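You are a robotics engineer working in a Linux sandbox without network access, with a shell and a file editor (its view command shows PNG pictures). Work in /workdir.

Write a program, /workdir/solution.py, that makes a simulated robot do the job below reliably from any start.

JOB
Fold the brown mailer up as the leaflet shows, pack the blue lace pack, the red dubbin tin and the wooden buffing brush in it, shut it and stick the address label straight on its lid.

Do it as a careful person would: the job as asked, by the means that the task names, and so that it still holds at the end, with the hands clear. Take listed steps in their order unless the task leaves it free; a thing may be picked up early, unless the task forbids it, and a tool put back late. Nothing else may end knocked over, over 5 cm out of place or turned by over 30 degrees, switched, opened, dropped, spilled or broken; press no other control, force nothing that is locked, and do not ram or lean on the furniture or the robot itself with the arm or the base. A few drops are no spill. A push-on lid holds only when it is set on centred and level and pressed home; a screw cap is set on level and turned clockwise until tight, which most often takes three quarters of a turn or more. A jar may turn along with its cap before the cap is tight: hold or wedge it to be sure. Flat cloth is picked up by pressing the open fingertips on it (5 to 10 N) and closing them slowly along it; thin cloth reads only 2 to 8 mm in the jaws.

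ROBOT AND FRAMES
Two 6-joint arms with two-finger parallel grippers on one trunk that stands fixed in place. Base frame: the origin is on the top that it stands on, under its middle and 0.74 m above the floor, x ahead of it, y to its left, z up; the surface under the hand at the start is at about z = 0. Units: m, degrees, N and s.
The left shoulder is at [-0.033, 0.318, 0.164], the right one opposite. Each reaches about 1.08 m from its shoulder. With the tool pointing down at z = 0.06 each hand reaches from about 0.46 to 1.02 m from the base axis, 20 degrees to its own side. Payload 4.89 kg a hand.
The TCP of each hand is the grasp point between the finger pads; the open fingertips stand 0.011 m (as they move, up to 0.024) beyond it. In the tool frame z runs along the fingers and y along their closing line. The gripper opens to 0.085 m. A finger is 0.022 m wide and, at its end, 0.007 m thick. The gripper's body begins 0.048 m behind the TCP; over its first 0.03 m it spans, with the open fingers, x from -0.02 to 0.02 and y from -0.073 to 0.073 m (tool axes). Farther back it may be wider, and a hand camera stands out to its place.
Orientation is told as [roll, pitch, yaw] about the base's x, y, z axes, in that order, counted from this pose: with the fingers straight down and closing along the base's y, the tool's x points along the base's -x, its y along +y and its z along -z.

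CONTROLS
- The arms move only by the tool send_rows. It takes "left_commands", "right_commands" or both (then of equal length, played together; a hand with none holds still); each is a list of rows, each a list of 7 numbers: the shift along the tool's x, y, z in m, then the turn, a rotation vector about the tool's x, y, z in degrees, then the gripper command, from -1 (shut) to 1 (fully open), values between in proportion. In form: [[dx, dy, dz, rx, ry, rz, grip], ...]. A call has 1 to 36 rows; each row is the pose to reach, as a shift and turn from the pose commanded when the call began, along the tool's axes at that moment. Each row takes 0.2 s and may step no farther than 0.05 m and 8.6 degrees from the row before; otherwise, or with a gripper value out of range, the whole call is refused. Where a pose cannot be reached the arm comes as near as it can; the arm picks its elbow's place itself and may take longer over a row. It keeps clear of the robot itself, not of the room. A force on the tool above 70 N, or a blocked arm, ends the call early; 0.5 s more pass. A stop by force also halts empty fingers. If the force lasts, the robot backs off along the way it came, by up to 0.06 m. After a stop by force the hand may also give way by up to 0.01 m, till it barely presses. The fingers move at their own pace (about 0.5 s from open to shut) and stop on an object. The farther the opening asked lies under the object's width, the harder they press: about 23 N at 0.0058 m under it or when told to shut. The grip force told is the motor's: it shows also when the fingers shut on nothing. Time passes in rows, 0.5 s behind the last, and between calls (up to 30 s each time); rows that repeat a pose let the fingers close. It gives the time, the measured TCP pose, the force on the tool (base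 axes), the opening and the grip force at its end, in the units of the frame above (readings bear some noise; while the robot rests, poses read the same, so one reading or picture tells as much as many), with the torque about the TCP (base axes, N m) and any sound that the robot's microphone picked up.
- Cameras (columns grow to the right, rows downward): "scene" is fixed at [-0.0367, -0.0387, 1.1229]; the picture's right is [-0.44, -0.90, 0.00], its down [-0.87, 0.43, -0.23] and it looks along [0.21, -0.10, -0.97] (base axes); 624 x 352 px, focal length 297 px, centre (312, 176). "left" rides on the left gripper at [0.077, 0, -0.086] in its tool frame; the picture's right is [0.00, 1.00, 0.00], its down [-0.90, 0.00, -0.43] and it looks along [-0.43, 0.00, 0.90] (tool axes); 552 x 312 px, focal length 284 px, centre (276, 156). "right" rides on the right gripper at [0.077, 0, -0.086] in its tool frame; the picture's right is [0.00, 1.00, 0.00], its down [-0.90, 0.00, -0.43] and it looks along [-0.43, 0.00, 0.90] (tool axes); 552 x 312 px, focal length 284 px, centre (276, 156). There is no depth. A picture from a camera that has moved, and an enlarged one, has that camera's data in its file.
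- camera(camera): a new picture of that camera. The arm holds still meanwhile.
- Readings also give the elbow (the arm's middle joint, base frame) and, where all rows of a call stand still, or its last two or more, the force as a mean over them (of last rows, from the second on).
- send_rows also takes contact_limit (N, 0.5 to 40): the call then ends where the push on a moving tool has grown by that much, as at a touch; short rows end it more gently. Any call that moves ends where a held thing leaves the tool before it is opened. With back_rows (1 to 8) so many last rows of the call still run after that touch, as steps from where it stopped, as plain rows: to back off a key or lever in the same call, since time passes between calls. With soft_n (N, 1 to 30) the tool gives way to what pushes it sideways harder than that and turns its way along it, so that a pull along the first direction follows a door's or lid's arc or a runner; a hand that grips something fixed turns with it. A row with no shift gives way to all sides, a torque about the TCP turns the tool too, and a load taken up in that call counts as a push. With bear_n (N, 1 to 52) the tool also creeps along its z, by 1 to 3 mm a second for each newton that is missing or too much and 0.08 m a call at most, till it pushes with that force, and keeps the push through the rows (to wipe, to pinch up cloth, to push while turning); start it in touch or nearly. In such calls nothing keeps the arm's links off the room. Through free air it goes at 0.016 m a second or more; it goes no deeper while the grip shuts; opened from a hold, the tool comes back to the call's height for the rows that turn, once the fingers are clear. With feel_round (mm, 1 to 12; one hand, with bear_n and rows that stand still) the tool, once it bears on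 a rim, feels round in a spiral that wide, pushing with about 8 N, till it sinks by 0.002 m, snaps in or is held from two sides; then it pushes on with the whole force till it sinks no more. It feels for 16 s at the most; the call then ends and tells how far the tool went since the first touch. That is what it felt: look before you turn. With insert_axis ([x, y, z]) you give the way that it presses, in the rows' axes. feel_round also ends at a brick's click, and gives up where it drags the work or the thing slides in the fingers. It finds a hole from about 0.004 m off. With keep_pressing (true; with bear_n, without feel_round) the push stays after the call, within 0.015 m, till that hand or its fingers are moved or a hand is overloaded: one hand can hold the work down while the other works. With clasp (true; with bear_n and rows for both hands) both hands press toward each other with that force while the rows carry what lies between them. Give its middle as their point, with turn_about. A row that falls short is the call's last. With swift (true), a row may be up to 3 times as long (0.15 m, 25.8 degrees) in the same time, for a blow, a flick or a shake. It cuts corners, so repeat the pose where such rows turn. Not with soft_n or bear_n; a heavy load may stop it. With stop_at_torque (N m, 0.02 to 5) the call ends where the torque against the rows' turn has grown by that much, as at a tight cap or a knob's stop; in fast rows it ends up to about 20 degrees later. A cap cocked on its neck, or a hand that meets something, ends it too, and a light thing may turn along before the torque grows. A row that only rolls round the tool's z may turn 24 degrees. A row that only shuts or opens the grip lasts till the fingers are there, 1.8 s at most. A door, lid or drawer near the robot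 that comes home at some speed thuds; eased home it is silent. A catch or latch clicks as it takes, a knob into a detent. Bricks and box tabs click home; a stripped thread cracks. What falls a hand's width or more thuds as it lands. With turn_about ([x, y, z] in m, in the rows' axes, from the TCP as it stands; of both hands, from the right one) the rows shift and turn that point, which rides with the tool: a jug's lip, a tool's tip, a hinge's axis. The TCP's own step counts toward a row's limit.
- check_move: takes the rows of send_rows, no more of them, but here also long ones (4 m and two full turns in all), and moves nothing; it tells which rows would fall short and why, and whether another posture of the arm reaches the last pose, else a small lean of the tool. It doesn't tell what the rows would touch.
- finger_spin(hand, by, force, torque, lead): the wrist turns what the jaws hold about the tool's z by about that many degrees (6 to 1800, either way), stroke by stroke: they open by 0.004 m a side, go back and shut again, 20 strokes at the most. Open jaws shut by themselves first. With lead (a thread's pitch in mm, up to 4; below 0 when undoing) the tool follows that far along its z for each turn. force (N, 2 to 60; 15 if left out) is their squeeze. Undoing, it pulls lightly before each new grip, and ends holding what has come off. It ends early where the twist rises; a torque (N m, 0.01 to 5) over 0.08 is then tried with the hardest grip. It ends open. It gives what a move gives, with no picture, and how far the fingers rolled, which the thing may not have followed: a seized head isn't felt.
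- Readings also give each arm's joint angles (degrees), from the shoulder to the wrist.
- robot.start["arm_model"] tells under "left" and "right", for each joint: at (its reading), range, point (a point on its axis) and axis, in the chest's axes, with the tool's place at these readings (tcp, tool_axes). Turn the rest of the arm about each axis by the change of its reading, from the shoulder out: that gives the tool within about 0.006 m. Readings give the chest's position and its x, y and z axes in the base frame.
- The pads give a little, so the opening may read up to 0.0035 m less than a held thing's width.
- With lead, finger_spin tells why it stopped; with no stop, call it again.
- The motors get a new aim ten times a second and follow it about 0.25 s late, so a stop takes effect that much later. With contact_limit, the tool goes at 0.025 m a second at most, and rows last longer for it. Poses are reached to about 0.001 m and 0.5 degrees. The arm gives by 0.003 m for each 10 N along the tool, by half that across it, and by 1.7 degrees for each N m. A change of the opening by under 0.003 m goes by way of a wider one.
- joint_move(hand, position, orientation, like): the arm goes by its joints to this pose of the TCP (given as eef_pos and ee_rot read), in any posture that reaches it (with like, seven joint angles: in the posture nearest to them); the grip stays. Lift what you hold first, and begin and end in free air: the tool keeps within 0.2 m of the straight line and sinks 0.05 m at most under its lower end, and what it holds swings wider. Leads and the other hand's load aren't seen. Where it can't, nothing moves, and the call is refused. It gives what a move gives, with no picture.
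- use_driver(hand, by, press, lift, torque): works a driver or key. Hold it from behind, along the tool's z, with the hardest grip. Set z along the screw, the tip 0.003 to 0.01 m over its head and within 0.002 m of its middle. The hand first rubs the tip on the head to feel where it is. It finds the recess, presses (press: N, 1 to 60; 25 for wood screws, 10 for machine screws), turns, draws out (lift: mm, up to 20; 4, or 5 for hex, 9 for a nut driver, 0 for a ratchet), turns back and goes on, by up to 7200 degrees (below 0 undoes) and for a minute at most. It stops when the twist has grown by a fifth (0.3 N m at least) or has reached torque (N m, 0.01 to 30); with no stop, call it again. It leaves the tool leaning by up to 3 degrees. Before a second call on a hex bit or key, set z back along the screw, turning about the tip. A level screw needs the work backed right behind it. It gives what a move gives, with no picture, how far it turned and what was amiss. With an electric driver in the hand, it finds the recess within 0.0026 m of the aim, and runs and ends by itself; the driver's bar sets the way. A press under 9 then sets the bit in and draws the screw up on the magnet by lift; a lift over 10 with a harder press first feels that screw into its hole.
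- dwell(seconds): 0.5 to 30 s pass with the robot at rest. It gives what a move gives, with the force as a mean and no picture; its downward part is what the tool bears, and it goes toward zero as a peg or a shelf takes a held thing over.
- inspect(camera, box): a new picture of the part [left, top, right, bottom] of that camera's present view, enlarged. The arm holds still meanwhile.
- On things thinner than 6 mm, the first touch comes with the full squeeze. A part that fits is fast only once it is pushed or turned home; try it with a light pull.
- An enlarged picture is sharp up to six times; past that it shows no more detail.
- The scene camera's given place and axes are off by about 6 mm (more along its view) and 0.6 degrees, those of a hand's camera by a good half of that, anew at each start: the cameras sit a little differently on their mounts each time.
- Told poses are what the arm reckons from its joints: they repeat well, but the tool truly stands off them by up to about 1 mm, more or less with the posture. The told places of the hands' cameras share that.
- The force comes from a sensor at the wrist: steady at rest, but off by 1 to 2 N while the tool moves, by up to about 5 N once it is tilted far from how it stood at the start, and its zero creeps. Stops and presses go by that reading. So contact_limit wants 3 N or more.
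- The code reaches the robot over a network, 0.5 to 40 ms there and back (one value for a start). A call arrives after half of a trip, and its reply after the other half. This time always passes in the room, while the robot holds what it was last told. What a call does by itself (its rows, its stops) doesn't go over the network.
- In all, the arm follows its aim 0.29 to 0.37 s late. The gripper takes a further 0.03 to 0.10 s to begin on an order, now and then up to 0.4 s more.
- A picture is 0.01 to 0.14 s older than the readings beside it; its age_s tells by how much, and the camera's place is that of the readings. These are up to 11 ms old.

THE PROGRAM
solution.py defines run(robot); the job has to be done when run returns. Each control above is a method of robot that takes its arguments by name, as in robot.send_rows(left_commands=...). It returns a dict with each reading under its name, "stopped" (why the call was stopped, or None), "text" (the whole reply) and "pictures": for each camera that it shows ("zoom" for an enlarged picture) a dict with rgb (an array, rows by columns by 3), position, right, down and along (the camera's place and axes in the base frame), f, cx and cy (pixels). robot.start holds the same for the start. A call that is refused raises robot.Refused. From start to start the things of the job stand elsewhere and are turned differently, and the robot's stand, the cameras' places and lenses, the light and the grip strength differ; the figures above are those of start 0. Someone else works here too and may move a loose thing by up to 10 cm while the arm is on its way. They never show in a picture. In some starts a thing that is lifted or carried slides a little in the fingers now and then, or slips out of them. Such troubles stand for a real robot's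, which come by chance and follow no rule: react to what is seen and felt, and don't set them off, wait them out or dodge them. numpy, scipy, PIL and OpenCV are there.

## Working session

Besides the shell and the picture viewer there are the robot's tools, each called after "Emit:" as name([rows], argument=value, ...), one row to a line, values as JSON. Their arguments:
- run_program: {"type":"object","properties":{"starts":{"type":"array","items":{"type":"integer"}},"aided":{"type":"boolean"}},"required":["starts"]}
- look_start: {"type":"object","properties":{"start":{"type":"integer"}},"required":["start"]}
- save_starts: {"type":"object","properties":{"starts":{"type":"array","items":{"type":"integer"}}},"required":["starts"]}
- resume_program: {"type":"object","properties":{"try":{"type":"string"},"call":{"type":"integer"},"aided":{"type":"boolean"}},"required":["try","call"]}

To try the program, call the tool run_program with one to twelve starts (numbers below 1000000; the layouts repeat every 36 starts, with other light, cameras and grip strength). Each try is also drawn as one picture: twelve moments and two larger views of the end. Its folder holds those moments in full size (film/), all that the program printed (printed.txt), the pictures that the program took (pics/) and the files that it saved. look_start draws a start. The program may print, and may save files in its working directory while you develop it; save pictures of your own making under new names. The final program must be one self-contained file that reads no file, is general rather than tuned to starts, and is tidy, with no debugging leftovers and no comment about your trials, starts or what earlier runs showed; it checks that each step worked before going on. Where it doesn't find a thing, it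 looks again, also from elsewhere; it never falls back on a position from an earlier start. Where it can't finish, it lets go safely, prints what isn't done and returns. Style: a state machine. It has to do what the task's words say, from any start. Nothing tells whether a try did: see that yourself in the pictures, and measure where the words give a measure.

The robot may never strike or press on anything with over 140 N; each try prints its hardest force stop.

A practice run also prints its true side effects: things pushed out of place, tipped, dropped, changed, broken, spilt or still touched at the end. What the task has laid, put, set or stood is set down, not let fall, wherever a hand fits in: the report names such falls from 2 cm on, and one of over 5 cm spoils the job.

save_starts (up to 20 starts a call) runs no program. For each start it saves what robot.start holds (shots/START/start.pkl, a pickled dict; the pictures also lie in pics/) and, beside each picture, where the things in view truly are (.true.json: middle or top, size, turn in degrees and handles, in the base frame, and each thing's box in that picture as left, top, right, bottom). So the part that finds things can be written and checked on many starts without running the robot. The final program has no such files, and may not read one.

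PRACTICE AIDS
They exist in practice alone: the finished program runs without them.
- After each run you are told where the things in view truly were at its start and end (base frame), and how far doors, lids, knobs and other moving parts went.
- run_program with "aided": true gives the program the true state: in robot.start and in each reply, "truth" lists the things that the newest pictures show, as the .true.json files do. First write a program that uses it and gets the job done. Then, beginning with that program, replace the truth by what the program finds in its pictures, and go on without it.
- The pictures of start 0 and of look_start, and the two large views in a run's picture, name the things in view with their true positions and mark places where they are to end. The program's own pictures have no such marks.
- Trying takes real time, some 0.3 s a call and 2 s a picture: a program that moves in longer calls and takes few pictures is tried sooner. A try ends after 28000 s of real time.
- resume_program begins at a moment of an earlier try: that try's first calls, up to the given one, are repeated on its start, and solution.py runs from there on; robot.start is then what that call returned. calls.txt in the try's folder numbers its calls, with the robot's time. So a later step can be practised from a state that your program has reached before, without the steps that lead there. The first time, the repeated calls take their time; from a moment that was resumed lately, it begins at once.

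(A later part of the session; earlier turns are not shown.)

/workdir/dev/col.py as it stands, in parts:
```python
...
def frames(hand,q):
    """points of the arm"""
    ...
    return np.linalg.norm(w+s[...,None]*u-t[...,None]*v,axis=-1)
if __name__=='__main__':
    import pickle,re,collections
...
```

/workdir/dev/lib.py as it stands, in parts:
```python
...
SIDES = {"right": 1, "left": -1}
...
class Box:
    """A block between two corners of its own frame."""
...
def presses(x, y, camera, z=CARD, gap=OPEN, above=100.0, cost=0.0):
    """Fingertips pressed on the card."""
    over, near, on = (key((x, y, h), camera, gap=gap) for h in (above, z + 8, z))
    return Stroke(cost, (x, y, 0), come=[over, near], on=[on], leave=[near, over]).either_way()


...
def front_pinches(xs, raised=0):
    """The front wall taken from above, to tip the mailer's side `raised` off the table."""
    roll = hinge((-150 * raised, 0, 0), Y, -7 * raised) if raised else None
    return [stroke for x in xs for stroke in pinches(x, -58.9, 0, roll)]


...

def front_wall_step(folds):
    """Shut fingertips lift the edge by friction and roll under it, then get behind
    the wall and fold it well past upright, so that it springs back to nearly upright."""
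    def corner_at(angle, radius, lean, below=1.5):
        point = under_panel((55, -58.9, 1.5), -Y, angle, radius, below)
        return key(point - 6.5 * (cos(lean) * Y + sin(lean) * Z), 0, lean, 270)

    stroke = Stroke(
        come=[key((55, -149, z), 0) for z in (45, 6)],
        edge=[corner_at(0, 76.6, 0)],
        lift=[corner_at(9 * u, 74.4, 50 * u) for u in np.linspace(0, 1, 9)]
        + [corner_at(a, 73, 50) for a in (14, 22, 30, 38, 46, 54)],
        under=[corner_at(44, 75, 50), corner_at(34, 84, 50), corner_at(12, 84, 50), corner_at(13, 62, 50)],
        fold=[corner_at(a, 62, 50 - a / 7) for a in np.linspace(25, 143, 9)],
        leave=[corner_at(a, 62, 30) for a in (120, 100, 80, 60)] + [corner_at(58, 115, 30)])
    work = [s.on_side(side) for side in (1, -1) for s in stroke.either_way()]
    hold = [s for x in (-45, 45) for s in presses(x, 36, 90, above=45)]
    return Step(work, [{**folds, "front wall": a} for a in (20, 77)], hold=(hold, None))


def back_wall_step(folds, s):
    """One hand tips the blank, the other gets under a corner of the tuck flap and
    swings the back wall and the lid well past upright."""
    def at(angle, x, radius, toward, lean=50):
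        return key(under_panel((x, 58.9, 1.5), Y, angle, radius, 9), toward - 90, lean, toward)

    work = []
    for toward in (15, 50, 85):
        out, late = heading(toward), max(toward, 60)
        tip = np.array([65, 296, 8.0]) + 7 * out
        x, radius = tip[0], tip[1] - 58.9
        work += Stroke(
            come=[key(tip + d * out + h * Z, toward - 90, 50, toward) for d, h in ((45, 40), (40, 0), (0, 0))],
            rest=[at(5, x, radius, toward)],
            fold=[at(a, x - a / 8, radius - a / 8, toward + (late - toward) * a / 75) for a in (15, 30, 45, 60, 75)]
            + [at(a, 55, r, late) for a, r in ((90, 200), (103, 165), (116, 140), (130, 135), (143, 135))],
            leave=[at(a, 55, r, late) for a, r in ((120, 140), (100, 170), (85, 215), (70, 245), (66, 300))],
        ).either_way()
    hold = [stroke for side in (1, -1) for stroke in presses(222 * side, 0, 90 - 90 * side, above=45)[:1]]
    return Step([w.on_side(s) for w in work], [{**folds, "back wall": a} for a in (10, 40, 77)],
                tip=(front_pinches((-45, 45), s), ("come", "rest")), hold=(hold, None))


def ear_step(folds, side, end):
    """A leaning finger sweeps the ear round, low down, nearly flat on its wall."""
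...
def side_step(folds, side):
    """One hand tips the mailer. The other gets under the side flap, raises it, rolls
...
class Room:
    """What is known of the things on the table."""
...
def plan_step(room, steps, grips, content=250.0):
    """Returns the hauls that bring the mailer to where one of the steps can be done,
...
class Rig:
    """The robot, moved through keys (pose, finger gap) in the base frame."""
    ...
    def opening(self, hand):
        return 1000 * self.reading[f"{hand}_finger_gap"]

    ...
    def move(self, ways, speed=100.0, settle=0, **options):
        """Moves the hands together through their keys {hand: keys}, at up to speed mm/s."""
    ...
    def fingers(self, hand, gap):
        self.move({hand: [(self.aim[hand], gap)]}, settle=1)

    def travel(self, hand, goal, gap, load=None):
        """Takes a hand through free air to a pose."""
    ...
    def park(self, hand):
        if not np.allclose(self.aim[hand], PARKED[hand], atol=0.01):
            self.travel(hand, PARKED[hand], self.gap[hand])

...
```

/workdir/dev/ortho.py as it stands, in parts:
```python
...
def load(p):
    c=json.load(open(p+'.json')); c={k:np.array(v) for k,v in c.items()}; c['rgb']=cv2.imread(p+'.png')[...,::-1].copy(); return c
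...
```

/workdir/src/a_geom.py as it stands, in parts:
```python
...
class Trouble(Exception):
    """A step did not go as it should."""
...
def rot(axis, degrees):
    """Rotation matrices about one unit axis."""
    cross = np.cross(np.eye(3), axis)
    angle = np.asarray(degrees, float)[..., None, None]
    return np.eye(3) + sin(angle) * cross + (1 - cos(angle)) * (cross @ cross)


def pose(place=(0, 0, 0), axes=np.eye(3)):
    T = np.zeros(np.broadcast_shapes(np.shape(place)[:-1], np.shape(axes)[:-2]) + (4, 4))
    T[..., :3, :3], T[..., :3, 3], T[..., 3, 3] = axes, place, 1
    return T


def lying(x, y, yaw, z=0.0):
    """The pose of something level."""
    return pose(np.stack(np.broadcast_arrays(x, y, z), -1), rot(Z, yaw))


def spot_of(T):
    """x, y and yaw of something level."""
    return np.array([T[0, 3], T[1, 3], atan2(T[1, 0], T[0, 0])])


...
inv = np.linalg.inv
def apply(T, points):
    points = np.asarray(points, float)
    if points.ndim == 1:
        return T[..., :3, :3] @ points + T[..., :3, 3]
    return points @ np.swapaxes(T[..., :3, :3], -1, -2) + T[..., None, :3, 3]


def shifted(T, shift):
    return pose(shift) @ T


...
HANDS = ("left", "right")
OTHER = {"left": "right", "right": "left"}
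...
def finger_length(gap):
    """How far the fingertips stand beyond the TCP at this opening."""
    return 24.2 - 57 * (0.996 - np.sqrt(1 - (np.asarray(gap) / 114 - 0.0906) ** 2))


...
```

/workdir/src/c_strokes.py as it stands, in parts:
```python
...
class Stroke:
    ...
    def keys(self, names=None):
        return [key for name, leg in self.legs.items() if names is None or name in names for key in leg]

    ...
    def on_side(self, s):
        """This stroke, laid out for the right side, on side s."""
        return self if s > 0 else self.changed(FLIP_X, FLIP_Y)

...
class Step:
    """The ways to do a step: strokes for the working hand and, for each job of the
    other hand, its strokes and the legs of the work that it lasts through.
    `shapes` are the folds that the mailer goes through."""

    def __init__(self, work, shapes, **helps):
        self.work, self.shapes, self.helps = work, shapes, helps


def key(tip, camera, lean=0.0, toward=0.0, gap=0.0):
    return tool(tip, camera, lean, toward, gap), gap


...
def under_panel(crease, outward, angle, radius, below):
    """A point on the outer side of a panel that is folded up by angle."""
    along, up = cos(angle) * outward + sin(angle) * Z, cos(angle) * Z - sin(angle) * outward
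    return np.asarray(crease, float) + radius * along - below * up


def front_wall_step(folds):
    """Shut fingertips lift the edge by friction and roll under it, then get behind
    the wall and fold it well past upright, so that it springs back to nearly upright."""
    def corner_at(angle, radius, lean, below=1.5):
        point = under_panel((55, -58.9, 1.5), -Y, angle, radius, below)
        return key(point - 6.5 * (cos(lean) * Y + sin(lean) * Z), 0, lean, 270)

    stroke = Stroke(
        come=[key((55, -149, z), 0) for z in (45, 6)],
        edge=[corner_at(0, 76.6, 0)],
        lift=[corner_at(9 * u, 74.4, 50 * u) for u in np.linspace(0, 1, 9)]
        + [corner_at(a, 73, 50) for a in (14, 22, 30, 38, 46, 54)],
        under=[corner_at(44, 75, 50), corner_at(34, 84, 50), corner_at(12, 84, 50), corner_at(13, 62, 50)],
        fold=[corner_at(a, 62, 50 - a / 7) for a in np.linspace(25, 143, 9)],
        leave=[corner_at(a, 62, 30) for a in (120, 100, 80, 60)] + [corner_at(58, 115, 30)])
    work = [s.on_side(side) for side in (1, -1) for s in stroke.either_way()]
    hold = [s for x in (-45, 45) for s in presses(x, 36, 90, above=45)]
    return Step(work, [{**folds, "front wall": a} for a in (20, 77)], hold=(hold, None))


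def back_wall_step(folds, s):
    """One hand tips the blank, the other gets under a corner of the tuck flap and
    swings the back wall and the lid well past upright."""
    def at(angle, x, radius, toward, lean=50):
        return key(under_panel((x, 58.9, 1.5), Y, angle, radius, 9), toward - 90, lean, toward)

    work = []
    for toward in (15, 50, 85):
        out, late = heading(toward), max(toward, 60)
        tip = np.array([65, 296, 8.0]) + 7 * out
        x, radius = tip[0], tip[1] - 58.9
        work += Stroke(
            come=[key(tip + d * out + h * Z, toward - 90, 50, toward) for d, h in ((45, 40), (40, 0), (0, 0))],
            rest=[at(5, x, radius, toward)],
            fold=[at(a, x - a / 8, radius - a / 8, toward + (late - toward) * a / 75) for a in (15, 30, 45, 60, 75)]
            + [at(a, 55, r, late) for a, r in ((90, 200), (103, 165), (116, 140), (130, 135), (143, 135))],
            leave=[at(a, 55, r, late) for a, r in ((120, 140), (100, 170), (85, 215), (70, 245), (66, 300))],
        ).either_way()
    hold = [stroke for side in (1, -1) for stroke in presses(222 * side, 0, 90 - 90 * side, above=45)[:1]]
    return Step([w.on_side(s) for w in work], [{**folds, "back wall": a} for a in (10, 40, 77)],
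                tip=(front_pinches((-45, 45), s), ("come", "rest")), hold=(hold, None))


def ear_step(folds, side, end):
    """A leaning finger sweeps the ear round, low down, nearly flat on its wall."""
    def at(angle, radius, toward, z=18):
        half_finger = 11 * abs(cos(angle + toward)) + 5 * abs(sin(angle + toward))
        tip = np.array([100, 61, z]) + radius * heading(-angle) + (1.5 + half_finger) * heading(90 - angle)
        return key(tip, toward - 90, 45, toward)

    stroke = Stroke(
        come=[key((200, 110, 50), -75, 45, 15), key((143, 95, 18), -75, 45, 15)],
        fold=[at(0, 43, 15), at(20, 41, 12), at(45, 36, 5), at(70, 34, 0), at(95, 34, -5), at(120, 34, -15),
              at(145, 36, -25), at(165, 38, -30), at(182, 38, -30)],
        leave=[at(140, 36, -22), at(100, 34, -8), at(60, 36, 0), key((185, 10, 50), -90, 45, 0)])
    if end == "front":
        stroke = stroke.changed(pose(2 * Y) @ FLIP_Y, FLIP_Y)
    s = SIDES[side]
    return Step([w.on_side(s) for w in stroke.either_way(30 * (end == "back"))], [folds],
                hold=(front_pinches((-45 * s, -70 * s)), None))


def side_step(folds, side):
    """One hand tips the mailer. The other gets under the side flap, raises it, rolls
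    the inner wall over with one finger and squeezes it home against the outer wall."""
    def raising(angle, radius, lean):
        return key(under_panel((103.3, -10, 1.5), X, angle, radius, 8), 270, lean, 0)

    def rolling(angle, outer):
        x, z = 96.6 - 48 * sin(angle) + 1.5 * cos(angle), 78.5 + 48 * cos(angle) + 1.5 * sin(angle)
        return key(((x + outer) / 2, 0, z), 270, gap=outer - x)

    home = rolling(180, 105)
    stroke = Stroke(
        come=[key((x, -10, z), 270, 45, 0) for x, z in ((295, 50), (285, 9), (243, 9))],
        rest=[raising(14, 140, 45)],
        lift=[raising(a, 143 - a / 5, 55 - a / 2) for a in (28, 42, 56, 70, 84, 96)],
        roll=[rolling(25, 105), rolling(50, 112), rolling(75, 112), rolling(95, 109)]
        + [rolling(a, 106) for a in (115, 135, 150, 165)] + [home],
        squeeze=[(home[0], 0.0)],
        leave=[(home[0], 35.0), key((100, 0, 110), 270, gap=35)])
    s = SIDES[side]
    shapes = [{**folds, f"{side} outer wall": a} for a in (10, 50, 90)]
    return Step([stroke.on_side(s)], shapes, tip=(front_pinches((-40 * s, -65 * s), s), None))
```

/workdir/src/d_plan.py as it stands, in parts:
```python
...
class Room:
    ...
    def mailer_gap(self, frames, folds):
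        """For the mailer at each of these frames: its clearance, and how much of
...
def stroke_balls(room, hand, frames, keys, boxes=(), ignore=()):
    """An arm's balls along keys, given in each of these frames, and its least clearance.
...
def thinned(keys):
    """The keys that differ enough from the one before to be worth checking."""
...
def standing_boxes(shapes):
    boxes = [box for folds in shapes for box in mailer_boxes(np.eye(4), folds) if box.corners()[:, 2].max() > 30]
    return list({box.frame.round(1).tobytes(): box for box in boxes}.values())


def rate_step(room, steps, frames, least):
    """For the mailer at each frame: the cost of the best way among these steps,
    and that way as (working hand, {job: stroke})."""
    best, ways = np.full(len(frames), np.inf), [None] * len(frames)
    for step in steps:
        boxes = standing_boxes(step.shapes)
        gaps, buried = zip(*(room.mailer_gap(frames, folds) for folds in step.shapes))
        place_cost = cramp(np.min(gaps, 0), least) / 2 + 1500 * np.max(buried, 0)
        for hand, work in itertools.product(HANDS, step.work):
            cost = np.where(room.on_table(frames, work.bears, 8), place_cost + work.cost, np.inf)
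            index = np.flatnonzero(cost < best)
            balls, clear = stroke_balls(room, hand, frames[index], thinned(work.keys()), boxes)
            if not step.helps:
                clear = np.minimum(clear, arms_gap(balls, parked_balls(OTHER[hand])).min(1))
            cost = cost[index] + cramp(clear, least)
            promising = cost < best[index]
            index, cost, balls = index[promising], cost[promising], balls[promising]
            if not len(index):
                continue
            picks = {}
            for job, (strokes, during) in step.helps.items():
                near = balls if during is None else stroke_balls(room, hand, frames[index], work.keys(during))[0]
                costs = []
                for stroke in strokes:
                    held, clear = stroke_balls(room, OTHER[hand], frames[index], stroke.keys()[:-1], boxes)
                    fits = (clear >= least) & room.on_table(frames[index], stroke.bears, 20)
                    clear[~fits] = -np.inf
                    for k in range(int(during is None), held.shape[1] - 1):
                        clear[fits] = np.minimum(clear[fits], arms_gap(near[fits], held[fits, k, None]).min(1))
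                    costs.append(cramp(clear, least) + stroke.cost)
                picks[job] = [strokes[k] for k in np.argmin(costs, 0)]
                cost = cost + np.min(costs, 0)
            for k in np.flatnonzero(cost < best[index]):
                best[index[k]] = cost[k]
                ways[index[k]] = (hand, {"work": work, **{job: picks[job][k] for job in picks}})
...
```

```bash
cd /workdir
sed -i 's/(416, 407, 400)/(416, 407, 360)/; s/(416, -407, 400)/(416, -407, 360)/' src/a_geom.py
cat > src/g_job.py <<'EOF'


# --------------------------------------------------------------------------
# The job
# --------------------------------------------------------------------------

class Job:
    def __init__(self, robot):
        self.room = Room()
        self.rig = Rig(robot, self.room)
        self.eyes = Eyes(self.rig, self.room)

    def placed(self, keys):
        return [(self.room.mailer @ T, gap) for T, gap in keys]

    def play(self, hand, keys, speed=80.0, **options):
        return self.rig.move({hand: self.placed(keys)}, speed, **options)

    def arrive(self, hand, stroke, load=None):
        self.rig.travel(hand, *self.placed(stroke.legs["come"])[0], load)

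    def take_hold(self, hand, stroke, force=25.0):
        self.arrive(hand, stroke)
        self.play(hand, stroke.legs["come"][1:])
        if "on" in stroke.legs:
            self.rig.press(hand, self.placed(stroke.legs["on"])[0], force)
        else:
            self.rig.fingers(hand, 0)

    def let_go(self, hand, stroke):
        if "on" not in stroke.legs:
            self.rig.fingers(hand, stroke.legs["leave"][0][1])
        self.play(hand, stroke.legs["leave"], 150)

    def grips(self):
        folds = self.room.folds
        strokes = []
        if "front wall" in folds:
            strokes += front_pinches((-60, 60))
        spots = [(222 * s, 0, 0) for side, s in SIDES.items() if f"{side} outer wall" not in folds]
        spots += [(0, y, 90) for name, y in (("front wall", -95), ("back wall", 285)) if name not in folds]
        if "back wall" not in folds:
            spots.append((0, 97, 90))
        return strokes + [stroke for spot in spots for stroke in presses(*spot, above=45)]

    def drag(self, hand, stroke, frames):
        self.rig.park(OTHER[hand])
        self.take_hold(hand, stroke, 12)
        held = inv(frames[0]) @ self.rig.aim[hand]
        self.rig.move({hand: [(frame @ held, self.rig.gap[hand]) for frame in frames[1:]]}, 90)
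        self.room.mailer = frames[-1] @ inv(frames[0]) @ self.room.mailer
        self.let_go(hand, stroke)

    def prepare(self, steps):
        """Brings the mailer to where one of the steps can be done; returns the way to do it."""
        for attempt in range(4):
            self.eyes.find_mailer()
            hauls, way = plan_step(self.room, steps, self.grips(), 1e9 if attempt else 250)
            if not hauls:
                return way
            for haul in hauls:
                self.drag(*haul)
        raise Trouble("the mailer does not come to where there is room")

    def front_wall(self):
        rig = self.rig
        hand, way = self.prepare([front_wall_step(self.room.folds)])
        legs = way["work"].legs
        rig.park(hand)
        self.take_hold(OTHER[hand], way["hold"], 30)
        self.eyes.find_mailer()
        self.arrive(hand, way["work"])
        self.play(hand, legs["come"][1:])
        (near, _), (edge, _) = self.placed([legs["come"][-1], legs["edge"][0]])
        rig.press(hand, (shifted(near, (edge - near)[2, 3] * Z), 0), 4)
        level = (rig.at(hand)[2, 3] + 0.1 - edge[2, 3]) * Z
        inward = self.room.mailer[:3, 1]
        rig.move({hand: [(shifted(edge, level - d * inward), 0) for d in (6.5, 3)]}, 20, settle=1)
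        free = rig.force(hand)
        for depth in np.arange(-1.0, 9.0, 1.0):
            rig.move({hand: [(shifted(edge, level + depth * inward), 0)]}, 10, settle=1)
            push = (free - rig.force(hand)) @ inward
            if push > 1.5:
                break
        else:
            raise Trouble("the fingers do not meet the front wall's edge")
        offset = level + (depth - push / 2.5) * inward
        for name, speed in (("lift", 30), ("under", 60), ("fold", 60), ("leave", 100)):
            rig.move({hand: [(shifted(T, offset), gap) for T, gap in self.placed(legs[name])]}, speed)
        self.room.folds["front wall"] = 77
        rig.park(hand)
        self.let_go(OTHER[hand], way["hold"])

    def back_wall(self):
        rig = self.rig
        hand, way = self.prepare([back_wall_step(self.room.folds, s) for s in (1, -1)])
        legs, helper = way["work"].legs, OTHER[hand]
        rig.park(hand)
        self.take_hold(helper, way["tip"])
        self.arrive(hand, way["work"])
        self.play(helper, way["tip"].legs["tip"], 30)
        self.play(hand, legs["come"][1:] + legs["rest"])
        self.play(helper, way["tip"].legs["shut"], 30)
        self.let_go(helper, way["tip"])
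        self.take_hold(helper, way["hold"])
        self.eyes.find_mailer()
        self.play(hand, legs["fold"], 120)
        self.play(hand, legs["leave"], 150)
        self.room.folds["back wall"] = 77
        rig.park(hand)
        self.let_go(helper, way["hold"])

    def ear(self, side, end):
        rig = self.rig
        hand, way = self.prepare([ear_step(self.room.folds, side, end)])
        legs, helper = way["work"].legs, OTHER[hand]
        rig.park(hand)
        self.take_hold(helper, way["hold"])
        self.arrive(hand, way["work"])
        self.play(hand, legs["come"][1:] + legs["fold"], 60)
        self.play(hand, legs["leave"], 100)
        self.room.folds[f"{side} {end} ear"] = 90
        rig.park(hand)
        self.let_go(helper, way["hold"])

    def side(self, side):
        rig = self.rig
        hand, way = self.prepare([side_step(self.room.folds, side)])
        legs, helper = way["work"].legs, OTHER[hand]
        rig.park(hand)
        self.take_hold(helper, way["tip"])
        self.arrive(hand, way["work"])
        self.play(helper, way["tip"].legs["tip"], 30)
        self.play(hand, legs["come"][1:] + legs["rest"])
        self.play(helper, way["tip"].legs["shut"], 30)
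        self.play(hand, legs["lift"])
        self.play(hand, legs["roll"], 40)
        rig.fingers(hand, 0)
        self.let_go(hand, way["work"])
        self.room.folds.update({f"{side} {name}": 90 for name in ("outer wall", "wall top", "inner wall")})
        rig.park(hand)
        self.let_go(helper, way["tip"])
EOF
cat > dev/aid.py <<'EOF'


# ---- development only
import time
np.set_printoptions(precision=1, suppress=True, linewidth=200)
TRUE = {}
SHORT = lambda n: ''.join(w[0] for w in n.split())


class Spy:
    """Passes calls on, and keeps the truth."""
    def __init__(self, robot):
        self.robot, self.start, self.Refused, self.calls, self.log = robot, robot.start, robot.Refused, 0, None
        self.note(robot.start)

    def note(self, r):
        self.fresh = {t['name'].replace('brown mailer ', ''): t for t in (r.get('truth') or [])}
        TRUE.update(self.fresh)
        return r

    def __getattr__(self, name):
        def call(**kw):
            r = self.note(getattr(self.robot, name)(**kw)); self.calls += 1
            if self.log and name == 'send_rows': self.log(r, [h for h in HANDS if h + '_commands' in kw])
            return r
        return call


def true_pose(name, z=0):
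    t = TRUE[name]
    return lying(t['centre'][0] * 1000, t['centre'][1] * 1000, t['yaw'], z)


def fill_room(room):
    if 'label feeder' in TRUE:
        room.blocks['feeder'] = Box(true_pose('label feeder'), (-60, -52, 0), (60, 59, 75))
        room.blocks['label'] = Box(true_pose('label feeder'), (-50, -83, 68), (50, 9, 76))
    if 'mailer leaflet' in TRUE:
        room.blocks['leaflet'] = Box(true_pose('mailer leaflet') @ pose((0, -96, 0), rot(X, -25)), (-210, 0, -80), (210, 170, 297))
    if 'goods board' in TRUE:
        room.blocks['board'] = Box(true_pose('goods board'), (-70, -135, 0), (70, 135, 29))


class TrueEyes:
    def __init__(self, rig, room):
        self.rig, self.room = rig, room
        fill_room(room)

    def find_mailer(self, *a, **k):
        self.room.mailer = true_pose('brown mailer')


def watch(job, spy):
    last = {}
    def log(r, hands, tag=''):
        old, job.rig.reading = job.rig.reading, r
        M = job.room.mailer
        import sys
        f = sys._getframe(); names = []
        while f: names.append(f.f_code.co_name); f = f.f_back
        if 'travel' in names: hands = []
        s = ''
        for h in hands:
            tip = apply(inv(M) @ job.rig.at(h), (0, 0, finger_length(job.rig.opening(h))))
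            s += ' %s%s F%s g%.0f' % (h[0], str(tip.round().astype(int).tolist()).replace(' ', ''), str((job.rig.force(h) @ M[:3, :3]).round().astype(int).tolist()).replace(' ', ''), job.rig.opening(h))
        for n, t in sorted(spy.fresh.items()):
            if 'now' in t and abs(t['now'] - last.get(n, 0)) > 1.5:
                s += ' %s=%.0f' % (SHORT(n), t['now']); last[n] = t['now']
        if 'brown mailer' in spy.fresh:
            e = np.append(spot_of(inv(M) @ true_pose('brown mailer')), TRUE['brown mailer']['tilt'])
            if np.abs(e - last.get('M', 0)).max() > 1.2: s += ' dM%s' % str(e.round().astype(int).tolist()).replace(' ', ''); last['M'] = e
        for k in r:
            if 'sound' in k or 'hear' in k: s += ' SOUND %s %s' % (k, r[k])
        if s: print('#%d t%.0f%s' % (spy.calls, r['clock'], s))
        job.rig.reading = old
    spy.log = log
EOF
cat > dev/build.sh <<'EOF'
#!/bin/bash
# build.sh            -> clean solution.py ; build.sh - < test.py -> with dev aids and the test's run()
cd /workdir; cat src/*.py dev/aid.py > dev/lib.py
if [ $# -eq 0 ]; then cat src/*.py > solution.py; else cat dev/lib.py "$@" > solution.py; fi
EOF
chmod +x dev/build.sh
cat > dev/layouts.py <<'EOF'
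import json,glob
# (feeder, leaflet, board) read off the pictures where the saved truth lacks them; table edges
FEED={4:(75,175,-100),8:(86,-151,88),10:(140,165,-82),13:(140,130,-95),14:(150,-90,100),18:(110,175,-70),19:(110,165,-65),21:(160,200,-85),22:(140,165,-92),24:(125,60,-92),25:(125,175,-70),28:(130,185,-80),30:(115,200,-118),32:(85,-150,92),34:(130,215,-65),35:(110,-150,85)}
BOARD={11:(190,190,15),18:(330,-640,-40)}
EDGE={1:395,2:420,3:385,5:385,7:410,8:350,9:410,11:400,12:400,14:400,15:390,16:385,17:385,20:390,29:430,31:390,32:395,33:380,35:380}
def layout(s):
    T={}
    for f in glob.glob('/workdir/shots/%d/pics/*.true.json'%s):
        for v in json.load(open(f)).values():
            if isinstance(v,list):
                for t in v: T[t['name'].replace('brown mailer ','')]=t
    def put(n,v): T.setdefault(n,dict(centre=[v[0]/1000,v[1]/1000,0],yaw=v[2]))
    if s in FEED: put('label feeder',FEED[s])
    if s in BOARD: put('goods board',BOARD[s])
    if s in EDGE: put('mailer leaflet',(EDGE[s]-670,-250 if s==11 else 300,90))
    return T,([EDGE[s]-790,EDGE[s]] if s in EDGE else [-100,660])
EOF
cat > dev/fake.py <<'EOF'
import sys,pickle,time
import lib
from lib import *
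from layouts import layout
class Fake:
    Refused=ValueError
    def __init__(s,n): s.start=pickle.load(open('/workdir/shots/%d/start.pkl'%n,'rb')); s.t=0
class FRig(Rig):
    def at(s,h): return s.aim[h] if hasattr(s,'aim') else Rig.at(s,h)
    def send(s,rows,**o):
        s.robot.t+=0.5+0.2*max(map(len,rows.values()))
        for h,k in rows.items(): s.aim[h],s.gap[h]=k[-1]
    def press(s,h,on,f): s.move({h:[on]})
    def force(s,h): s.f=getattr(s,'f',0)+2; return -s.f*s.room.mailer[:3,1]
class FEyes(TrueEyes):
    def find_mailer(s,*a,**k):
        if s.room.mailer is None: TrueEyes.find_mailer(s)
lib.Rig,lib.Eyes=FRig,FEyes
def one(n):
    T,edge=layout(n); TRUE.clear(); TRUE.update(T); R=Fake(n); j=Job(R); j.room.table=edge; out='%d:'%n; t0=time.time()
    drag=j.drag
    def d(h,s,f):
        nonlocal out; drag(h,s,f); out+=' %s>%s'%(h[0],str(spot_of(j.room.mailer).round().astype(int).tolist()).replace(' ',''))
    j.drag=d
    for name,*a in STEPS:
        try: getattr(j,name)(*a); out+=' '+name[0].upper()
        except Trouble as e: out+=' FAIL %s %s %s'%(name,a,e); break
    return out+' sim %.0f cpu %.0f'%(R.t,time.time()-t0)
STEPS=[('front_wall',),('back_wall',)]+[x for s in SIDES for x in (('ear',s,'front'),('ear',s,'back'),('side',s))]
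if __name__=='__main__':
    from multiprocessing import Pool
    for o in Pool(2).imap(one,[int(a) for a in sys.argv[1:]] or range(36)): print(o,flush=True)
EOF
echo | dev/build.sh - ; cd dev; export OMP_NUM_THREADS=1 OPENBLAS_NUM_THREADS=1; timeout 550 python3 fake.py 28 0 3 1
```

```text
28: r>[244,-235,60] F FAIL back_wall [] there is no room for the hands sim 44 cpu 13
0: r>[273,-233,58] F FAIL back_wall [] there is no room for the hands sim 50 cpu 17
3: r>[314,370,20] F FAIL back_wall [] there is no room for the hands sim 58 cpu 16
1: r>[246,226,101] F FAIL back_wall [] there is no room for the hands sim 43 cpu 13
```

```bash
cd /workdir && python3 - <<'EOF'
import re
def sub(f,a,b):
    s=open(f).read(); assert a in s,(f,a); open(f,'w').write(s.replace(a,b))
f='src/c_strokes.py'
sub(f,"`shapes` are the folds that the mailer goes through.","`shapes` are the folds that the mailer goes through, by (leg, key) of the work.")
sub(f,'''    return Step(work, [{**folds, "front wall": a} for a in (20, 77)], hold=(hold, None))''','''    shapes = {("under", 2): {**folds, "front wall": 20}, ("leave", -1): {**folds, "front wall": 77}}
    return Step(work, shapes, hold=(hold, None))''')
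sub(f,'''    return Step([w.on_side(s) for w in work], [{**folds, "back wall": a} for a in (10, 40, 77)],
''','''    shapes = {moment: {**folds, "back wall": a} for moment, a in
              ((("fold", 0), 15), (("fold", 2), 45), (("fold", 5), 90), (("fold", 7), 116), (("fold", 9), 140),
               (("leave", -1), 77))}
    return Step([w.on_side(s) for w in work], shapes,
''')
sub(f,'''(end == "back"))], [folds],''','''(end == "back"))], {("come", 0): folds},''')
sub(f,'''[{**folds, f"{side} outer wall": a} for a in (10, 50, 90)]''','''{("lift", k): {**folds, f"{side} outer wall": a} for k, a in ((0, 20), (2, 56), (5, 90))}''')
f='src/d_plan.py'
sub(f,'''        boxes = standing_boxes(step.shapes)
        gaps, buried = zip(*(room.mailer_gap(frames, folds) for folds in step.shapes))''','''        boxes, before = standing_boxes(step.shapes.values()), standing_boxes([room.folds])
        moments = {moment: standing_boxes([folds]) for moment, folds in step.shapes.items()}
        gaps, buried = zip(*(room.mailer_gap(frames, folds) for folds in step.shapes.values()))''')
sub(f,'''thinned(work.keys()), boxes)
''','''thinned(work.keys()), before)
            for (leg, k), then in moments.items():
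                fits = clear >= least
                at_key = stroke_balls(room, hand, frames[index[fits]], [work.legs[leg][k]], then)[1]
                clear[fits] = np.minimum(clear[fits], at_key)
''')
EOF
cat > dev/ed.py <<'EOF'
def sub(f,a,b):
    f='/workdir/'+f; s=open(f).read(); assert s.count(a)>=1,(f,a); open(f,'w').write(s.replace(a,b))
def swap(f,start,end,new):
    f='/workdir/'+f; s=open(f).read(); i=s.index(start); j=s.index(end,i+1) if end else len(s); open(f,'w').write(s[:i]+new+s[j:])
EOF
echo | dev/build.sh - ; cd dev; export OMP_NUM_THREADS=1 OPENBLAS_NUM_THREADS=1; python3 - <<'EOF'
from lib import *
from layouts import layout
T,e=layout(28); TRUE.update(T); r=Room(); fill_room(r); r.table=e; r.mailer=true_pose('brown mailer'); F=r.mailer[None]
for st in (front_wall_step({}),back_wall_step({'front wall':77},1)):
    print([r.mailer_gap(F,f) for f in st.shapes.values()])
    for h in HANDS:
        print(h,'W',np.array([stroke_balls(r,h,F,w.keys())[1][0] for w in st.work]))
        for job,(ss,d) in st.helps.items(): print('  ',job,np.array([stroke_balls(r,OTHER[h],F,w.keys(),standing_boxes(st.shapes.values()))[1][0] for w in ss]))
EOF
timeout 550 python3 fake.py 28 0 3 1
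```

```text
[(array([26.6]), array([0.1])), (array([26.6]), array([0.1]))]
left W [-31.8 -31.8 -42.  -42. ]
   hold [22.3 22.3 53.3 -inf]
right W [-31.8 -31.8 -42.  -42. ]
   hold [ 81.3  81.3 102.  102. ]
[(array([-45.9]), array([0.1])), (array([-3.7]), array([0.])), (array([26.6]), array([0.])), (array([26.6]), array([0.])), (array([26.6]), array([0.])), (array([26.6]), array([0.]))]
left W [-42. -inf -42. -inf -42. -42.]
   tip [-39.6 -39.6 -37.9 -37.9]
   hold [-19.9 -46.7]
right W [-inf 34.7 -inf 51.  -inf -inf]
   tip [-37.9  -inf -37.9  -inf]
   hold [-0.6 -inf]
28: r>[244,-235,60] F FAIL back_wall [] there is no room for the hands sim 44 cpu 14
0: r>[273,-233,58] F FAIL back_wall [] there is no room for the hands sim 50 cpu 18
3: r>[314,370,20] F FAIL back_wall [] there is no room for the hands sim 58 cpu 16
1: r>[246,226,101] F FAIL back_wall [] there is no room for the hands sim 43 cpu 17
```

```bash
cd /workdir/dev && python3 - <<'EOF'
from ed import *
sub('src/d_plan.py','''                    held, clear = stroke_balls(room, OTHER[hand], frames[index], stroke.keys()[:-1], boxes)
''','''                    held, clear = stroke_balls(room, OTHER[hand], frames[index], stroke.keys()[:-1],
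                                               boxes if during is None else before)
''')
EOF
echo | ./build.sh - ; export OMP_NUM_THREADS=1 OPENBLAS_NUM_THREADS=1; timeout 570 python3 fake.py 28 0 3 1 4 5 6 8 9 12 13 19 24 25 29 30
```

```text
28: r>[244,-235,60] F r>[304,-155,96] B r>[304,-55,72] E r>[304,-35,60] E r>[344,-235,96] S E r>[24,-195,180] E FAIL side ['left'] the arm finds no clear way sim 294 cpu 57
0: r>[273,-233,58] F r>[353,-173,106] B r>[333,-313,94] E r>[353,-353,82] E S r>[373,-273,94] E r>[373,-273,106] E r>[193,-113,22] S sim 356 cpu 49
3: r>[314,370,20] F l>[294,270,-148] B l>[354,230,80] E r>[334,230,-4] E r>[314,190,-28] S r>[294,170,-124] E E S sim 319 cpu 31
1: r>[246,226,101] F l>[306,246,-151] B l>[306,186,-43] E E S r>[306,166,-127] E E S sim 265 cpu 20
4: l>[104,-236,-126] F r>[264,-136,114] B r>[264,-76,66] E r>[244,-76,54] E r>[304,-236,90] S r>[104,-156,6] FAIL ear ['left', 'front'] the arm finds no clear way sim 250 cpu 46
5: l>[355,369,47] F l>[295,289,-145] B l>[355,249,83] E r>[335,249,-1] E r>[315,209,-25] S r>[355,349,47] r>[355,309,107] E r>[335,229,155] E r>[335,269,95] S sim 386 cpu 37
6: r>[269,-320,59] F FAIL back_wall [] there is no room for the hands sim 45 cpu 13
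8: l>[282,220,177] F r>[282,180,-171] B l>[262,140,-51] E E S r>[262,40,-123] E E S sim 272 cpu 17
9: r>[138,249,-2] l>[318,189,-2] F r>[358,129,-2] B r>[358,149,10] E E r>[338,149,-26] S r>[318,149,-122] E E S sim 293 cpu 26
12: l>[313,430,158] F FAIL back_wall [] there is no room for the hands sim 44 cpu 14
13: r>[139,-194,-121] F r>[319,-154,95] B r>[319,-154,71] E r>[319,-114,59] E r>[359,-214,95] S r>[119,-154,-1] E r>[39,-154,11] FAIL ear ['left', 'back'] the arm finds no clear way sim 299 cpu 60
19: l>[-42,-239,-84] FAIL front_wall [] the arm finds no clear way sim 17 cpu 15
24: r>[263,-301,60] F r>[343,-161,108] B r>[323,-141,72] E r>[323,-101,60] E r>[363,-201,96] S r>[123,-161,0] E r>[363,-361,-72] E r>[383,-361,-84] S sim 340 cpu 57
25: l>[75,-134,43] F FAIL back_wall [] there is no room for the hands sim 55 cpu 11
29: l>[328,430,148] F r>[308,350,-128] B l>[348,290,-56] E E S r>[348,250,-104] E E S sim 271 cpu 25
30: r>[-46,-244,-82] FAIL front_wall [] the arm finds no clear way sim 21 cpu 12
```

```bash
cd /workdir && dev/build.sh - <<'EOF'
Eyes=TrueEyes
def run(robot):
    spy=Spy(robot); TRUE.setdefault('mailer leaflet',dict(centre=[-0.275,0.3],yaw=90))
    j=Job(spy); j.room.table=[-395,395]; j.eyes.find_mailer(); watch(j,spy)
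    j.front_wall(); print('FRONT'); j.back_wall(); print('BACK')
    j.ear('right','front'); j.ear('right','back'); print('EARS'); j.side('right')
EOF
```

```text
(no output)
```

Emit:
run_program(starts=[1], aided=true)

```text
start 1: the program crashed; ended at 149 s after 51 calls; force stops 0; side effects: none; picture: runs/018_start1/film.png
truly, at the start (base frame, m): brown mailer middle [0.246, 0.246, 0.002], turned 89.0 degrees; blue lace pack middle [0.102, 0.734, 0.018], turned -110.0 degrees; brown mailer inside top [0.242, 0.246, 0.003], turned 89.0 degrees; red dubbin tin middle [0.187, 0.704, 0.018], turned -114.0 degrees; wooden buffing brush middle [0.275, 0.684, 0.019], turned -103.0 degrees; address label middle [0.214, -0.086, 0.075], turned 124.0 degrees; brown mailer left front ear middle [0.34, 0.118, 0.002], turned to -0.0 degrees (shut 90.0, open 0.0); brown mailer left inner wall middle [0.242, 0.021, 0.002], turned to 0.0 degrees (shut 90.0, open 0.0); goods board middle [0.188, 0.709, 0.005], turned -106.0 degrees; brown mailer left wall top middle [0.243, 0.062, 0.002], turned to 0.0 degrees (shut 90.0, open 0.0); brown mailer left outer wall middle [0.244, 0.104, 0.002], turned to -0.0 degrees (shut 90.0, open 0.0); brown mailer front wall middle [0.344, 0.244, 0.002], turned to 0.0 degrees (shut 90.0, open 0.0); label feeder middle [0.184, -0.106, 0.038], turned 124.0 degrees; brown mailer left back ear middle [0.148, 0.121, 0.002], turned to 0.0 degrees (shut 90.0, open 0.0); brown mailer right front ear middle [0.345, 0.371, 0.002], turned to -0.0 degrees (shut 90.0, open 0.0); brown mailer right inner wall middle [0.25, 0.471, 0.002], turned to 0.0 degrees (shut 90.0, open 0.0)
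truly, at the end (base frame, m): brown mailer middle [0.245, 0.247, 0.002], turned 90.0 degrees; blue lace pack middle [0.102, 0.734, 0.018], turned -110.0 degrees; brown mailer inside top [0.241, 0.247, 0.003], turned 90.0 degrees; red dubbin tin middle [0.187, 0.704, 0.018], turned -114.0 degrees; wooden buffing brush middle [0.275, 0.684, 0.019], turned -103.0 degrees; address label middle [0.214, -0.086, 0.075], turned 124.0 degrees; brown mailer front wall middle [0.342, 0.246, 0.002], turned to 0.0 degrees (shut 90.0, open 0.0); brown mailer back wall middle [0.148, 0.248, 0.002], turned to 0.0 degrees (shut 90.0, open 0.0); brown mailer left outer wall middle [0.244, 0.105, 0.002], turned to 0.0 degrees (shut 90.0, open 0.0); brown mailer right outer wall middle [0.246, 0.389, 0.002], turned to 0.0 degrees (shut 90.0, open 0.0); brown mailer left front ear middle [0.341, 0.12, 0.002], turned to 0.0 degrees (shut 90.0, open 0.0); brown mailer right front ear middle [0.342, 0.373, 0.002], turned to -0.0 degrees (shut 90.0, open 0.0); brown mailer left back ear middle [0.148, 0.121, 0.002], turned to 0.0 degrees (shut 90.0, open 0.0); brown mailer right back ear middle [0.15, 0.374, 0.002], turned to 0.0 degrees (shut 90.0, open 0.0); brown mailer left wall top middle [0.244, 0.063, 0.002], turned to -0.0 degrees (shut 90.0, open 0.0); brown mailer right wall top middle [0.246, 0.431, 0.002], turned to -0.0 degrees (shut 90.0, open 0.0)
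truly, parts that move: brown mailer left front ear turns from 90 (shut) to 0 (open) degrees: -0 at the start, -0 to -0 on the way, 0 at the end; brown mailer left inner wall turns from 90 (shut) to 0 (open) degrees: 0 at the start, 0 to 0 on the way, -0 at the end; brown mailer left wall top turns from 90 (shut) to 0 (open) degrees: 0 at the start, 0 to 0 on the way, -0 at the end; brown mailer left outer wall turns from 90 (shut) to 0 (open) degrees: -0 at the start, -0 to -0 on the way, 0 at the end; brown mailer front wall turns from 90 (shut) to 0 (open) degrees: 0 at the start, 0 to 0.4 on the way, 0 at the end; brown mailer left back ear turns from 90 (shut) to 0 (open) degrees: 0 at the start, 0 to 0 on the way, 0 at the end; brown mailer right front ear turns from 90 (shut) to 0 (open) degrees: -0 at the start, -0 to -0 on the way, -0 at the end; brown mailer right inner wall turns from 90 (shut) to 0 (open) degrees: 0 at the start, 0 to 0 on the way, -0 at the end
#3 t14 r[0,-95,11] F[1,0,0] g85
#4 t15 r[1,-95,3] F[0,2,7] g86
#5 t16 r[1,-95,3] F[-1,1,11] g86
#6 t17 r[1,-94,3] F[0,0,10] g86
#7 t18 r[0,-94,45] F[0,0,-1] g85 dM[20,-4,-12,0]
#8 t19 dM[0,0,0,0]
#9 t21 r[-45,36,11] F[0,0,0] g85
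#10 t22 r[-44,36,3] F[-5,3,21] g86
#11 t23 r[-44,36,2] F[-3,2,26] g86
#13 t28 l[55,-149,6] F[0,0,1] g0
#14 t29 l[55,-149,-1] F[0,-1,2] g0
#15 t30 l[55,-149,-1] F[0,-1,2] g0
#16 t31 l[55,-149,-1] F[0,0,6] g0
#17 t32 l[55,-145,-1] F[0,-2,4] g0
#18 t34 l[55,-142,-1] F[0,0,1] g0
#19 t34 l[55,-142,-1] F[0,0,1] g0
#20 t36 l[55,-141,-1] F[-2,-3,3] g0
#21 t37 l[55,-141,0] F[0,-5,0] g0
#22 t41 l[55,-106,53] F[-3,-1,0] g0
#23 t44 l[55,-123,8] F[-3,-1,1] g0
#24 t48 l[56,-14,36] F[-2,-1,1] g0
#25 t51 l[56,-125,94] F[-2,-1,1] g0
#27 t56 r[-45,37,45] F[0,0,-1] g85
FRONT
#29 t70 r[60,-59,42] F[0,0,0] g50
#30 t71 r[60,-59,38] F[0,0,0] g0
#31 t76 r[-3,-4,39] F[0,0,0] g0
#32 t78 r[60,-59,42] F[0,0,0] g50 dM[64,-63,-108,0]
#33 t79 r[60,-59,106] F[0,0,-1] g50
#34 t92 dM[0,0,0,0]
#35 t93 r[60,-59,42] F[0,0,0] g50
#36 t94 r[60,-59,39] F[0,1,0] g0
#37 t99 r[-2,-5,39] F[0,0,0] g0
#38 t101 r[61,-59,42] F[0,0,0] g50 dM[64,-63,-108,0]
#39 t102 r[60,-59,106] F[0,0,-1] g50
#40 t115 dM[0,0,0,0]
#41 t116 r[60,-58,42] F[1,0,0] g50
#42 t118 r[60,-58,39] F[0,0,0] g0
#43 t123 r[-2,-4,39] F[1,0,0] g0
#44 t124 r[60,-59,42] F[0,0,0] g50 dM[64,-63,-108,0]
#45 t126 r[61,-59,105] F[0,0,0] g50
#46 t138 dM[0,0,0,0]
#47 t140 r[60,-59,42] F[0,0,0] g50
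#48 t141 r[60,-59,39] F[0,0,0] g0
#49 t146 r[-3,-5,39] F[1,0,0] g0
#50 t147 r[61,-59,42] F[0,0,0] g50 dM[64,-63,-108,0]
#51 t149 r[61,-59,105] F[0,0,-1] g50
Traceback (most recent call last):
  File "solution.py", line 1054, in run
    j.front_wall(); print('FRONT'); j.back_wall(); print('BACK')
                                    ~~~~~~~~~~~^^
  File "solution.py", line 927, in back_wall
    hand, way = self.prepare([back_wall_step(self.room.folds, s) for s in (1, -1)])
                ~~~~~~~~~~~~^^^^^^^^^^^^^^^^^^^^^^^^^^^^^^^^^^^^^^^^^^^^^^^^^^^^^^^
  File "solution.py", line 894, in prepare
    raise Trouble("the mailer does not come to where there is room")
<run_path>.Trouble: the mailer does not come to where there is room
```

```bash
cd /workdir && sed -n 10,16p runs/018_start1/calls.txt | cut -c1-100; dev/build.sh - <<'EOF'
Eyes=TrueEyes
def run(robot):
    spy=Spy(robot); j=Job(spy); j.eyes.find_mailer(); rig=j.rig; M=j.room.mailer; h='left'
    def st():
        tip=apply(inv(M)@rig.at(h),(0,0,24.2)); return '%s F%s a%.1f'%(tip[1:],((rig.force(h)-F0)@M[:3,:3])[1:],TRUE['front wall']['now'])
    F0=rig.force(h)
    for cam,w in ((0,6.5),(270,11)):
        def k(a,r): return key(under_panel((55,-58.9,1.5),-Y,a,r,1.5)-w*Y-0.7*Z,cam)
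        j.play(h,[key((55,-155,10),cam)],settle=2)
        for pre,n in ((1.5,2),(3,2),(3,8),(5,2)):
            j.play(h,[k(0,82),k(0,79)],30,settle=1); j.play(h,[k(0,76.6-pre)],10,settle=2); s=st()
            j.play(h,[k(3*u/n,76.6-pre) for u in range(1,n+1)],settle=2); s+=' | '+st()
            j.play(h,[k(3+5*u/n,76.6-pre) for u in range(1,n+1)],settle=2); s+=' | '+st()
            rig.reading=spy.dwell(seconds=3); print(cam,pre,n,s,'|',st())
            j.play(h,[k(8,84)])
    j.play(h,[k(0,82),k(0,79)],30,settle=1); j.play(h,[k(0,72.6)],10,settle=2)
    for a in (5,10,20,30,40,50,60,75):
        j.play(h,[k(a,72.6-a/20)],30,settle=2); print(a,st())
EOF
```

```text
10 22.1 s send_rows
11 23.2 s send_rows
12 26.6 s send_rows
13 27.9 s send_rows
14 29.1 s send_rows
15 30.1 s send_rows
16 31.2 s send_rows
```

Emit:
resume_program(try="018_start1", call=13, aided=true)

```text
start 1: the program crashed; ended at 76 s after 26 calls; force stops 0; side effects: kit box is still touched; picture: runs/019_start1/film.png
truly, at the start (base frame, m): brown mailer middle [0.246, 0.246, 0.002], turned 89.0 degrees; blue lace pack middle [0.102, 0.734, 0.018], turned -110.0 degrees; brown mailer inside top [0.242, 0.246, 0.003], turned 89.0 degrees; red dubbin tin middle [0.187, 0.704, 0.018], turned -114.0 degrees; wooden buffing brush middle [0.275, 0.684, 0.019], turned -103.0 degrees; address label middle [0.214, -0.086, 0.075], turned 124.0 degrees; brown mailer left front ear middle [0.34, 0.118, 0.002], turned to -0.0 degrees (shut 90.0, open 0.0); brown mailer left inner wall middle [0.242, 0.021, 0.002], turned to 0.0 degrees (shut 90.0, open 0.0); goods board middle [0.188, 0.709, 0.005], turned -106.0 degrees; brown mailer left wall top middle [0.243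, 0.062, 0.002], turned to 0.0 degrees (shut 90.0, open 0.0); brown mailer left outer wall middle [0.244, 0.104, 0.002], turned to -0.0 degrees (shut 90.0, open 0.0); brown mailer front wall middle [0.344, 0.244, 0.002], turned to 0.0 degrees (shut 90.0, open 0.0); label feeder middle [0.184, -0.106, 0.038], turned 124.0 degrees; brown mailer left back ear middle [0.148, 0.121, 0.002], turned to 0.0 degrees (shut 90.0, open 0.0); brown mailer right front ear middle [0.345, 0.371, 0.002], turned to -0.0 degrees (shut 90.0, open 0.0); brown mailer right inner wall middle [0.25, 0.471, 0.002], turned to 0.0 degrees (shut 90.0, open 0.0)
truly, at the end (base frame, m): brown mailer middle [0.245, 0.247, 0.002], turned 89.0 degrees; blue lace pack middle [0.102, 0.734, 0.018], turned -110.0 degrees; brown mailer inside top [0.241, 0.247, 0.003], turned 89.0 degrees; red dubbin tin middle [0.187, 0.704, 0.018], turned -114.0 degrees; wooden buffing brush middle [0.275, 0.684, 0.019], turned -103.0 degrees; address label middle [0.214, -0.086, 0.075], turned 124.0 degrees; brown mailer back wall middle [0.148, 0.248, 0.002], turned to 0.0 degrees (shut 90.0, open 0.0); brown mailer front wall middle [0.343, 0.246, 0.002], turned to -0.0 degrees (shut 90.0, open 0.0); brown mailer right front ear middle [0.343, 0.372, 0.002], turned to -0.0 degrees (shut 90.0, open 0.0); brown mailer left back ear middle [0.148, 0.121, 0.002], turned to 0.0 degrees (shut 90.0, open 0.0); brown mailer left outer wall middle [0.244, 0.105, 0.002], turned to 0.0 degrees (shut 90.0, open 0.0); brown mailer left front ear middle [0.34, 0.119, 0.002], turned to 0.0 degrees (shut 90.0, open 0.0); brown mailer lid middle [0.052, 0.249, 0.002], turned to -0.0 degrees (shut 90.0, open 0.0); brown mailer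 left lid wing middle [0.051, 0.128, 0.002], turned to 0.0 degrees (shut 90.0, open 0.0); brown mailer right back ear middle [0.15, 0.374, 0.002], turned to 0.0 degrees (shut 90.0, open 0.0); brown mailer right outer wall middle [0.247, 0.389, 0.002], turned to 0.0 degrees (shut 90.0, open 0.0)
truly, parts that move: brown mailer left front ear turns from 90 (shut) to 0 (open) degrees: -0 at the start, -0 to -0 on the way, 0 at the end; brown mailer left inner wall turns from 90 (shut) to 0 (open) degrees: 0 at the start, 0 to 0 on the way, -0 at the end; brown mailer left wall top turns from 90 (shut) to 0 (open) degrees: 0 at the start, 0 to 0 on the way, -0 at the end; brown mailer left outer wall turns from 90 (shut) to 0 (open) degrees: -0 at the start, -0 to -0 on the way, 0 at the end; brown mailer front wall turns from 90 (shut) to 0 (open) degrees: 0 at the start, 0 to 7.8 on the way, -0 at the end; brown mailer left back ear turns from 90 (shut) to 0 (open) degrees: 0 at the start, 0 to 0 on the way, 0 at the end; brown mailer right front ear turns from 90 (shut) to 0 (open) degrees: -0 at the start, -0 to -0 on the way, -0 at the end; brown mailer right inner wall turns from 90 (shut) to 0 (open) degrees: 0 at the start, 0 to 0 on the way, 0 at the end
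0 1.5 2 [-141.2   -0.4] F[-4.3 -0.3] a0.1 | [-141.3    2.8] F[-3.2 -1.1] a2.7 | [-139.9    9.8] F[ 0.2 -0.1] a0.3 | [-140.     9.8] F[0.3 0. ] a0.3
0 3 2 [-140.5   -0.4] F[-6.1 -0.7] a0.6 | [-140.2    3.6] F[-6.2 -1.3] a3.6 | [-139.7    9.2] F[-5.4 -1.7] a7.7 | [-139.7    9.2] F[-5.1 -1.5] a7.7
0 3 8 [-140.5   -0.5] F[-4.9 -0.5] a0.2 | [-140.1    3.7] F[-5.6 -1.6] a3.2 | [-139.7    9.2] F[-5.2 -1.5] a7.5 | [-139.6    9.3] F[-4.8 -1.4] a7.5
0 5 2 [-139.5   -0.2] F[-8.3  0. ] a0.5 | [-139.1    3.6] F[-7.3 -0.7] a3.4 | [-138.6    9.6] F[-7.8 -1.2] a7.7 | [-138.5    9.7] F[-7.6 -1.4] a7.8
Traceback (most recent call last):
  File "solution.py", line 1058, in run
    j.play(h,[key((55,-155,10),cam)],settle=2)
    ~~~~~~^^^^^^^^^^^^^^^^^^^^^^^^^^^^^^^^^^^^
  File "solution.py", line 848, in play
    return self.rig.move({hand: self.placed(keys)}, speed, **options)
           ~~~~~~~~~~~~~^^^^^^^^^^^^^^^^^^^^^^^^^^^^^^^^^^^^^^^^^^^^^
  File "solution.py", line 794, in move
    return self.send({hand: keys[1:] + keys[-1:] * settle for hand, keys in rows.items()}, **options)
           ~~~~~~~~~^^^^^^^^^^^^^^^^^^^^^^^^^^^^^^^^^^^^^^^^^^^^^^^^^^^^^^^^^^^^^^^^^^^^^^^^^^^^^^^^^
  File "solution.py", line 780, in send
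    raise Trouble(f"the arm stopped: {stopped}")
<run_path>.Trouble: the arm stopped: left hand out of reach, approached as far as the arm can
```

```bash
cd /workdir && dev/build.sh - <<'EOF'
Eyes=TrueEyes
def run(robot):
    spy=Spy(robot); j=Job(spy); j.eyes.find_mailer(); rig=j.rig; M=j.room.mailer; h='left'
    def st():
        tip=apply(inv(M)@rig.at(h),(0,0,24.2)); return '%s F%s a%.1f'%(tip[1:],((rig.force(h)-F0)@M[:3,:3])[1:],TRUE['front wall']['now'])
    F0=rig.force(h); cam,w=0,6.5
    def k(a,r): return key(under_panel((55,-58.9,1.5),-Y,a,r,1.5)-w*Y-0.7*Z,cam)
    j.play(h,[k(0,82),k(0,79)],30,settle=1); j.play(h,[k(0,70.6)],15,settle=1)
    for a,r in ((5,70.6),(10,70.6),(20,70.6),(30,70.6),(40,70.6),(50,70),(60,68),(70,64),(80,60),(90,58),(105,58),(120,58),(135,58),(141,58)):
        j.play(h,[k(a,r)],30,settle=1); print(a,st())
    j.play(h,[k(a,58) for a in (120,100,80,60,50)],settle=1); print('rest',st())
    j.play(h,[key((55,-105,95),cam),key((55,-45,95),cam),key((55,-45,62),cam)])
    def b(a): return key(under_panel((55,-58.9,1.5),-Y,a,62,-1.5)+w*Y,cam)
    for a0 in (50,30,15,2):
        j.play(h,[b(a) for a in np.linspace(90,a0,5)],settle=1); s=st()
        j.play(h,[b(a) for a in np.linspace(a0,100,5)],settle=1); print('back',s,'->',st())
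EOF
```

```text
(no output)
```

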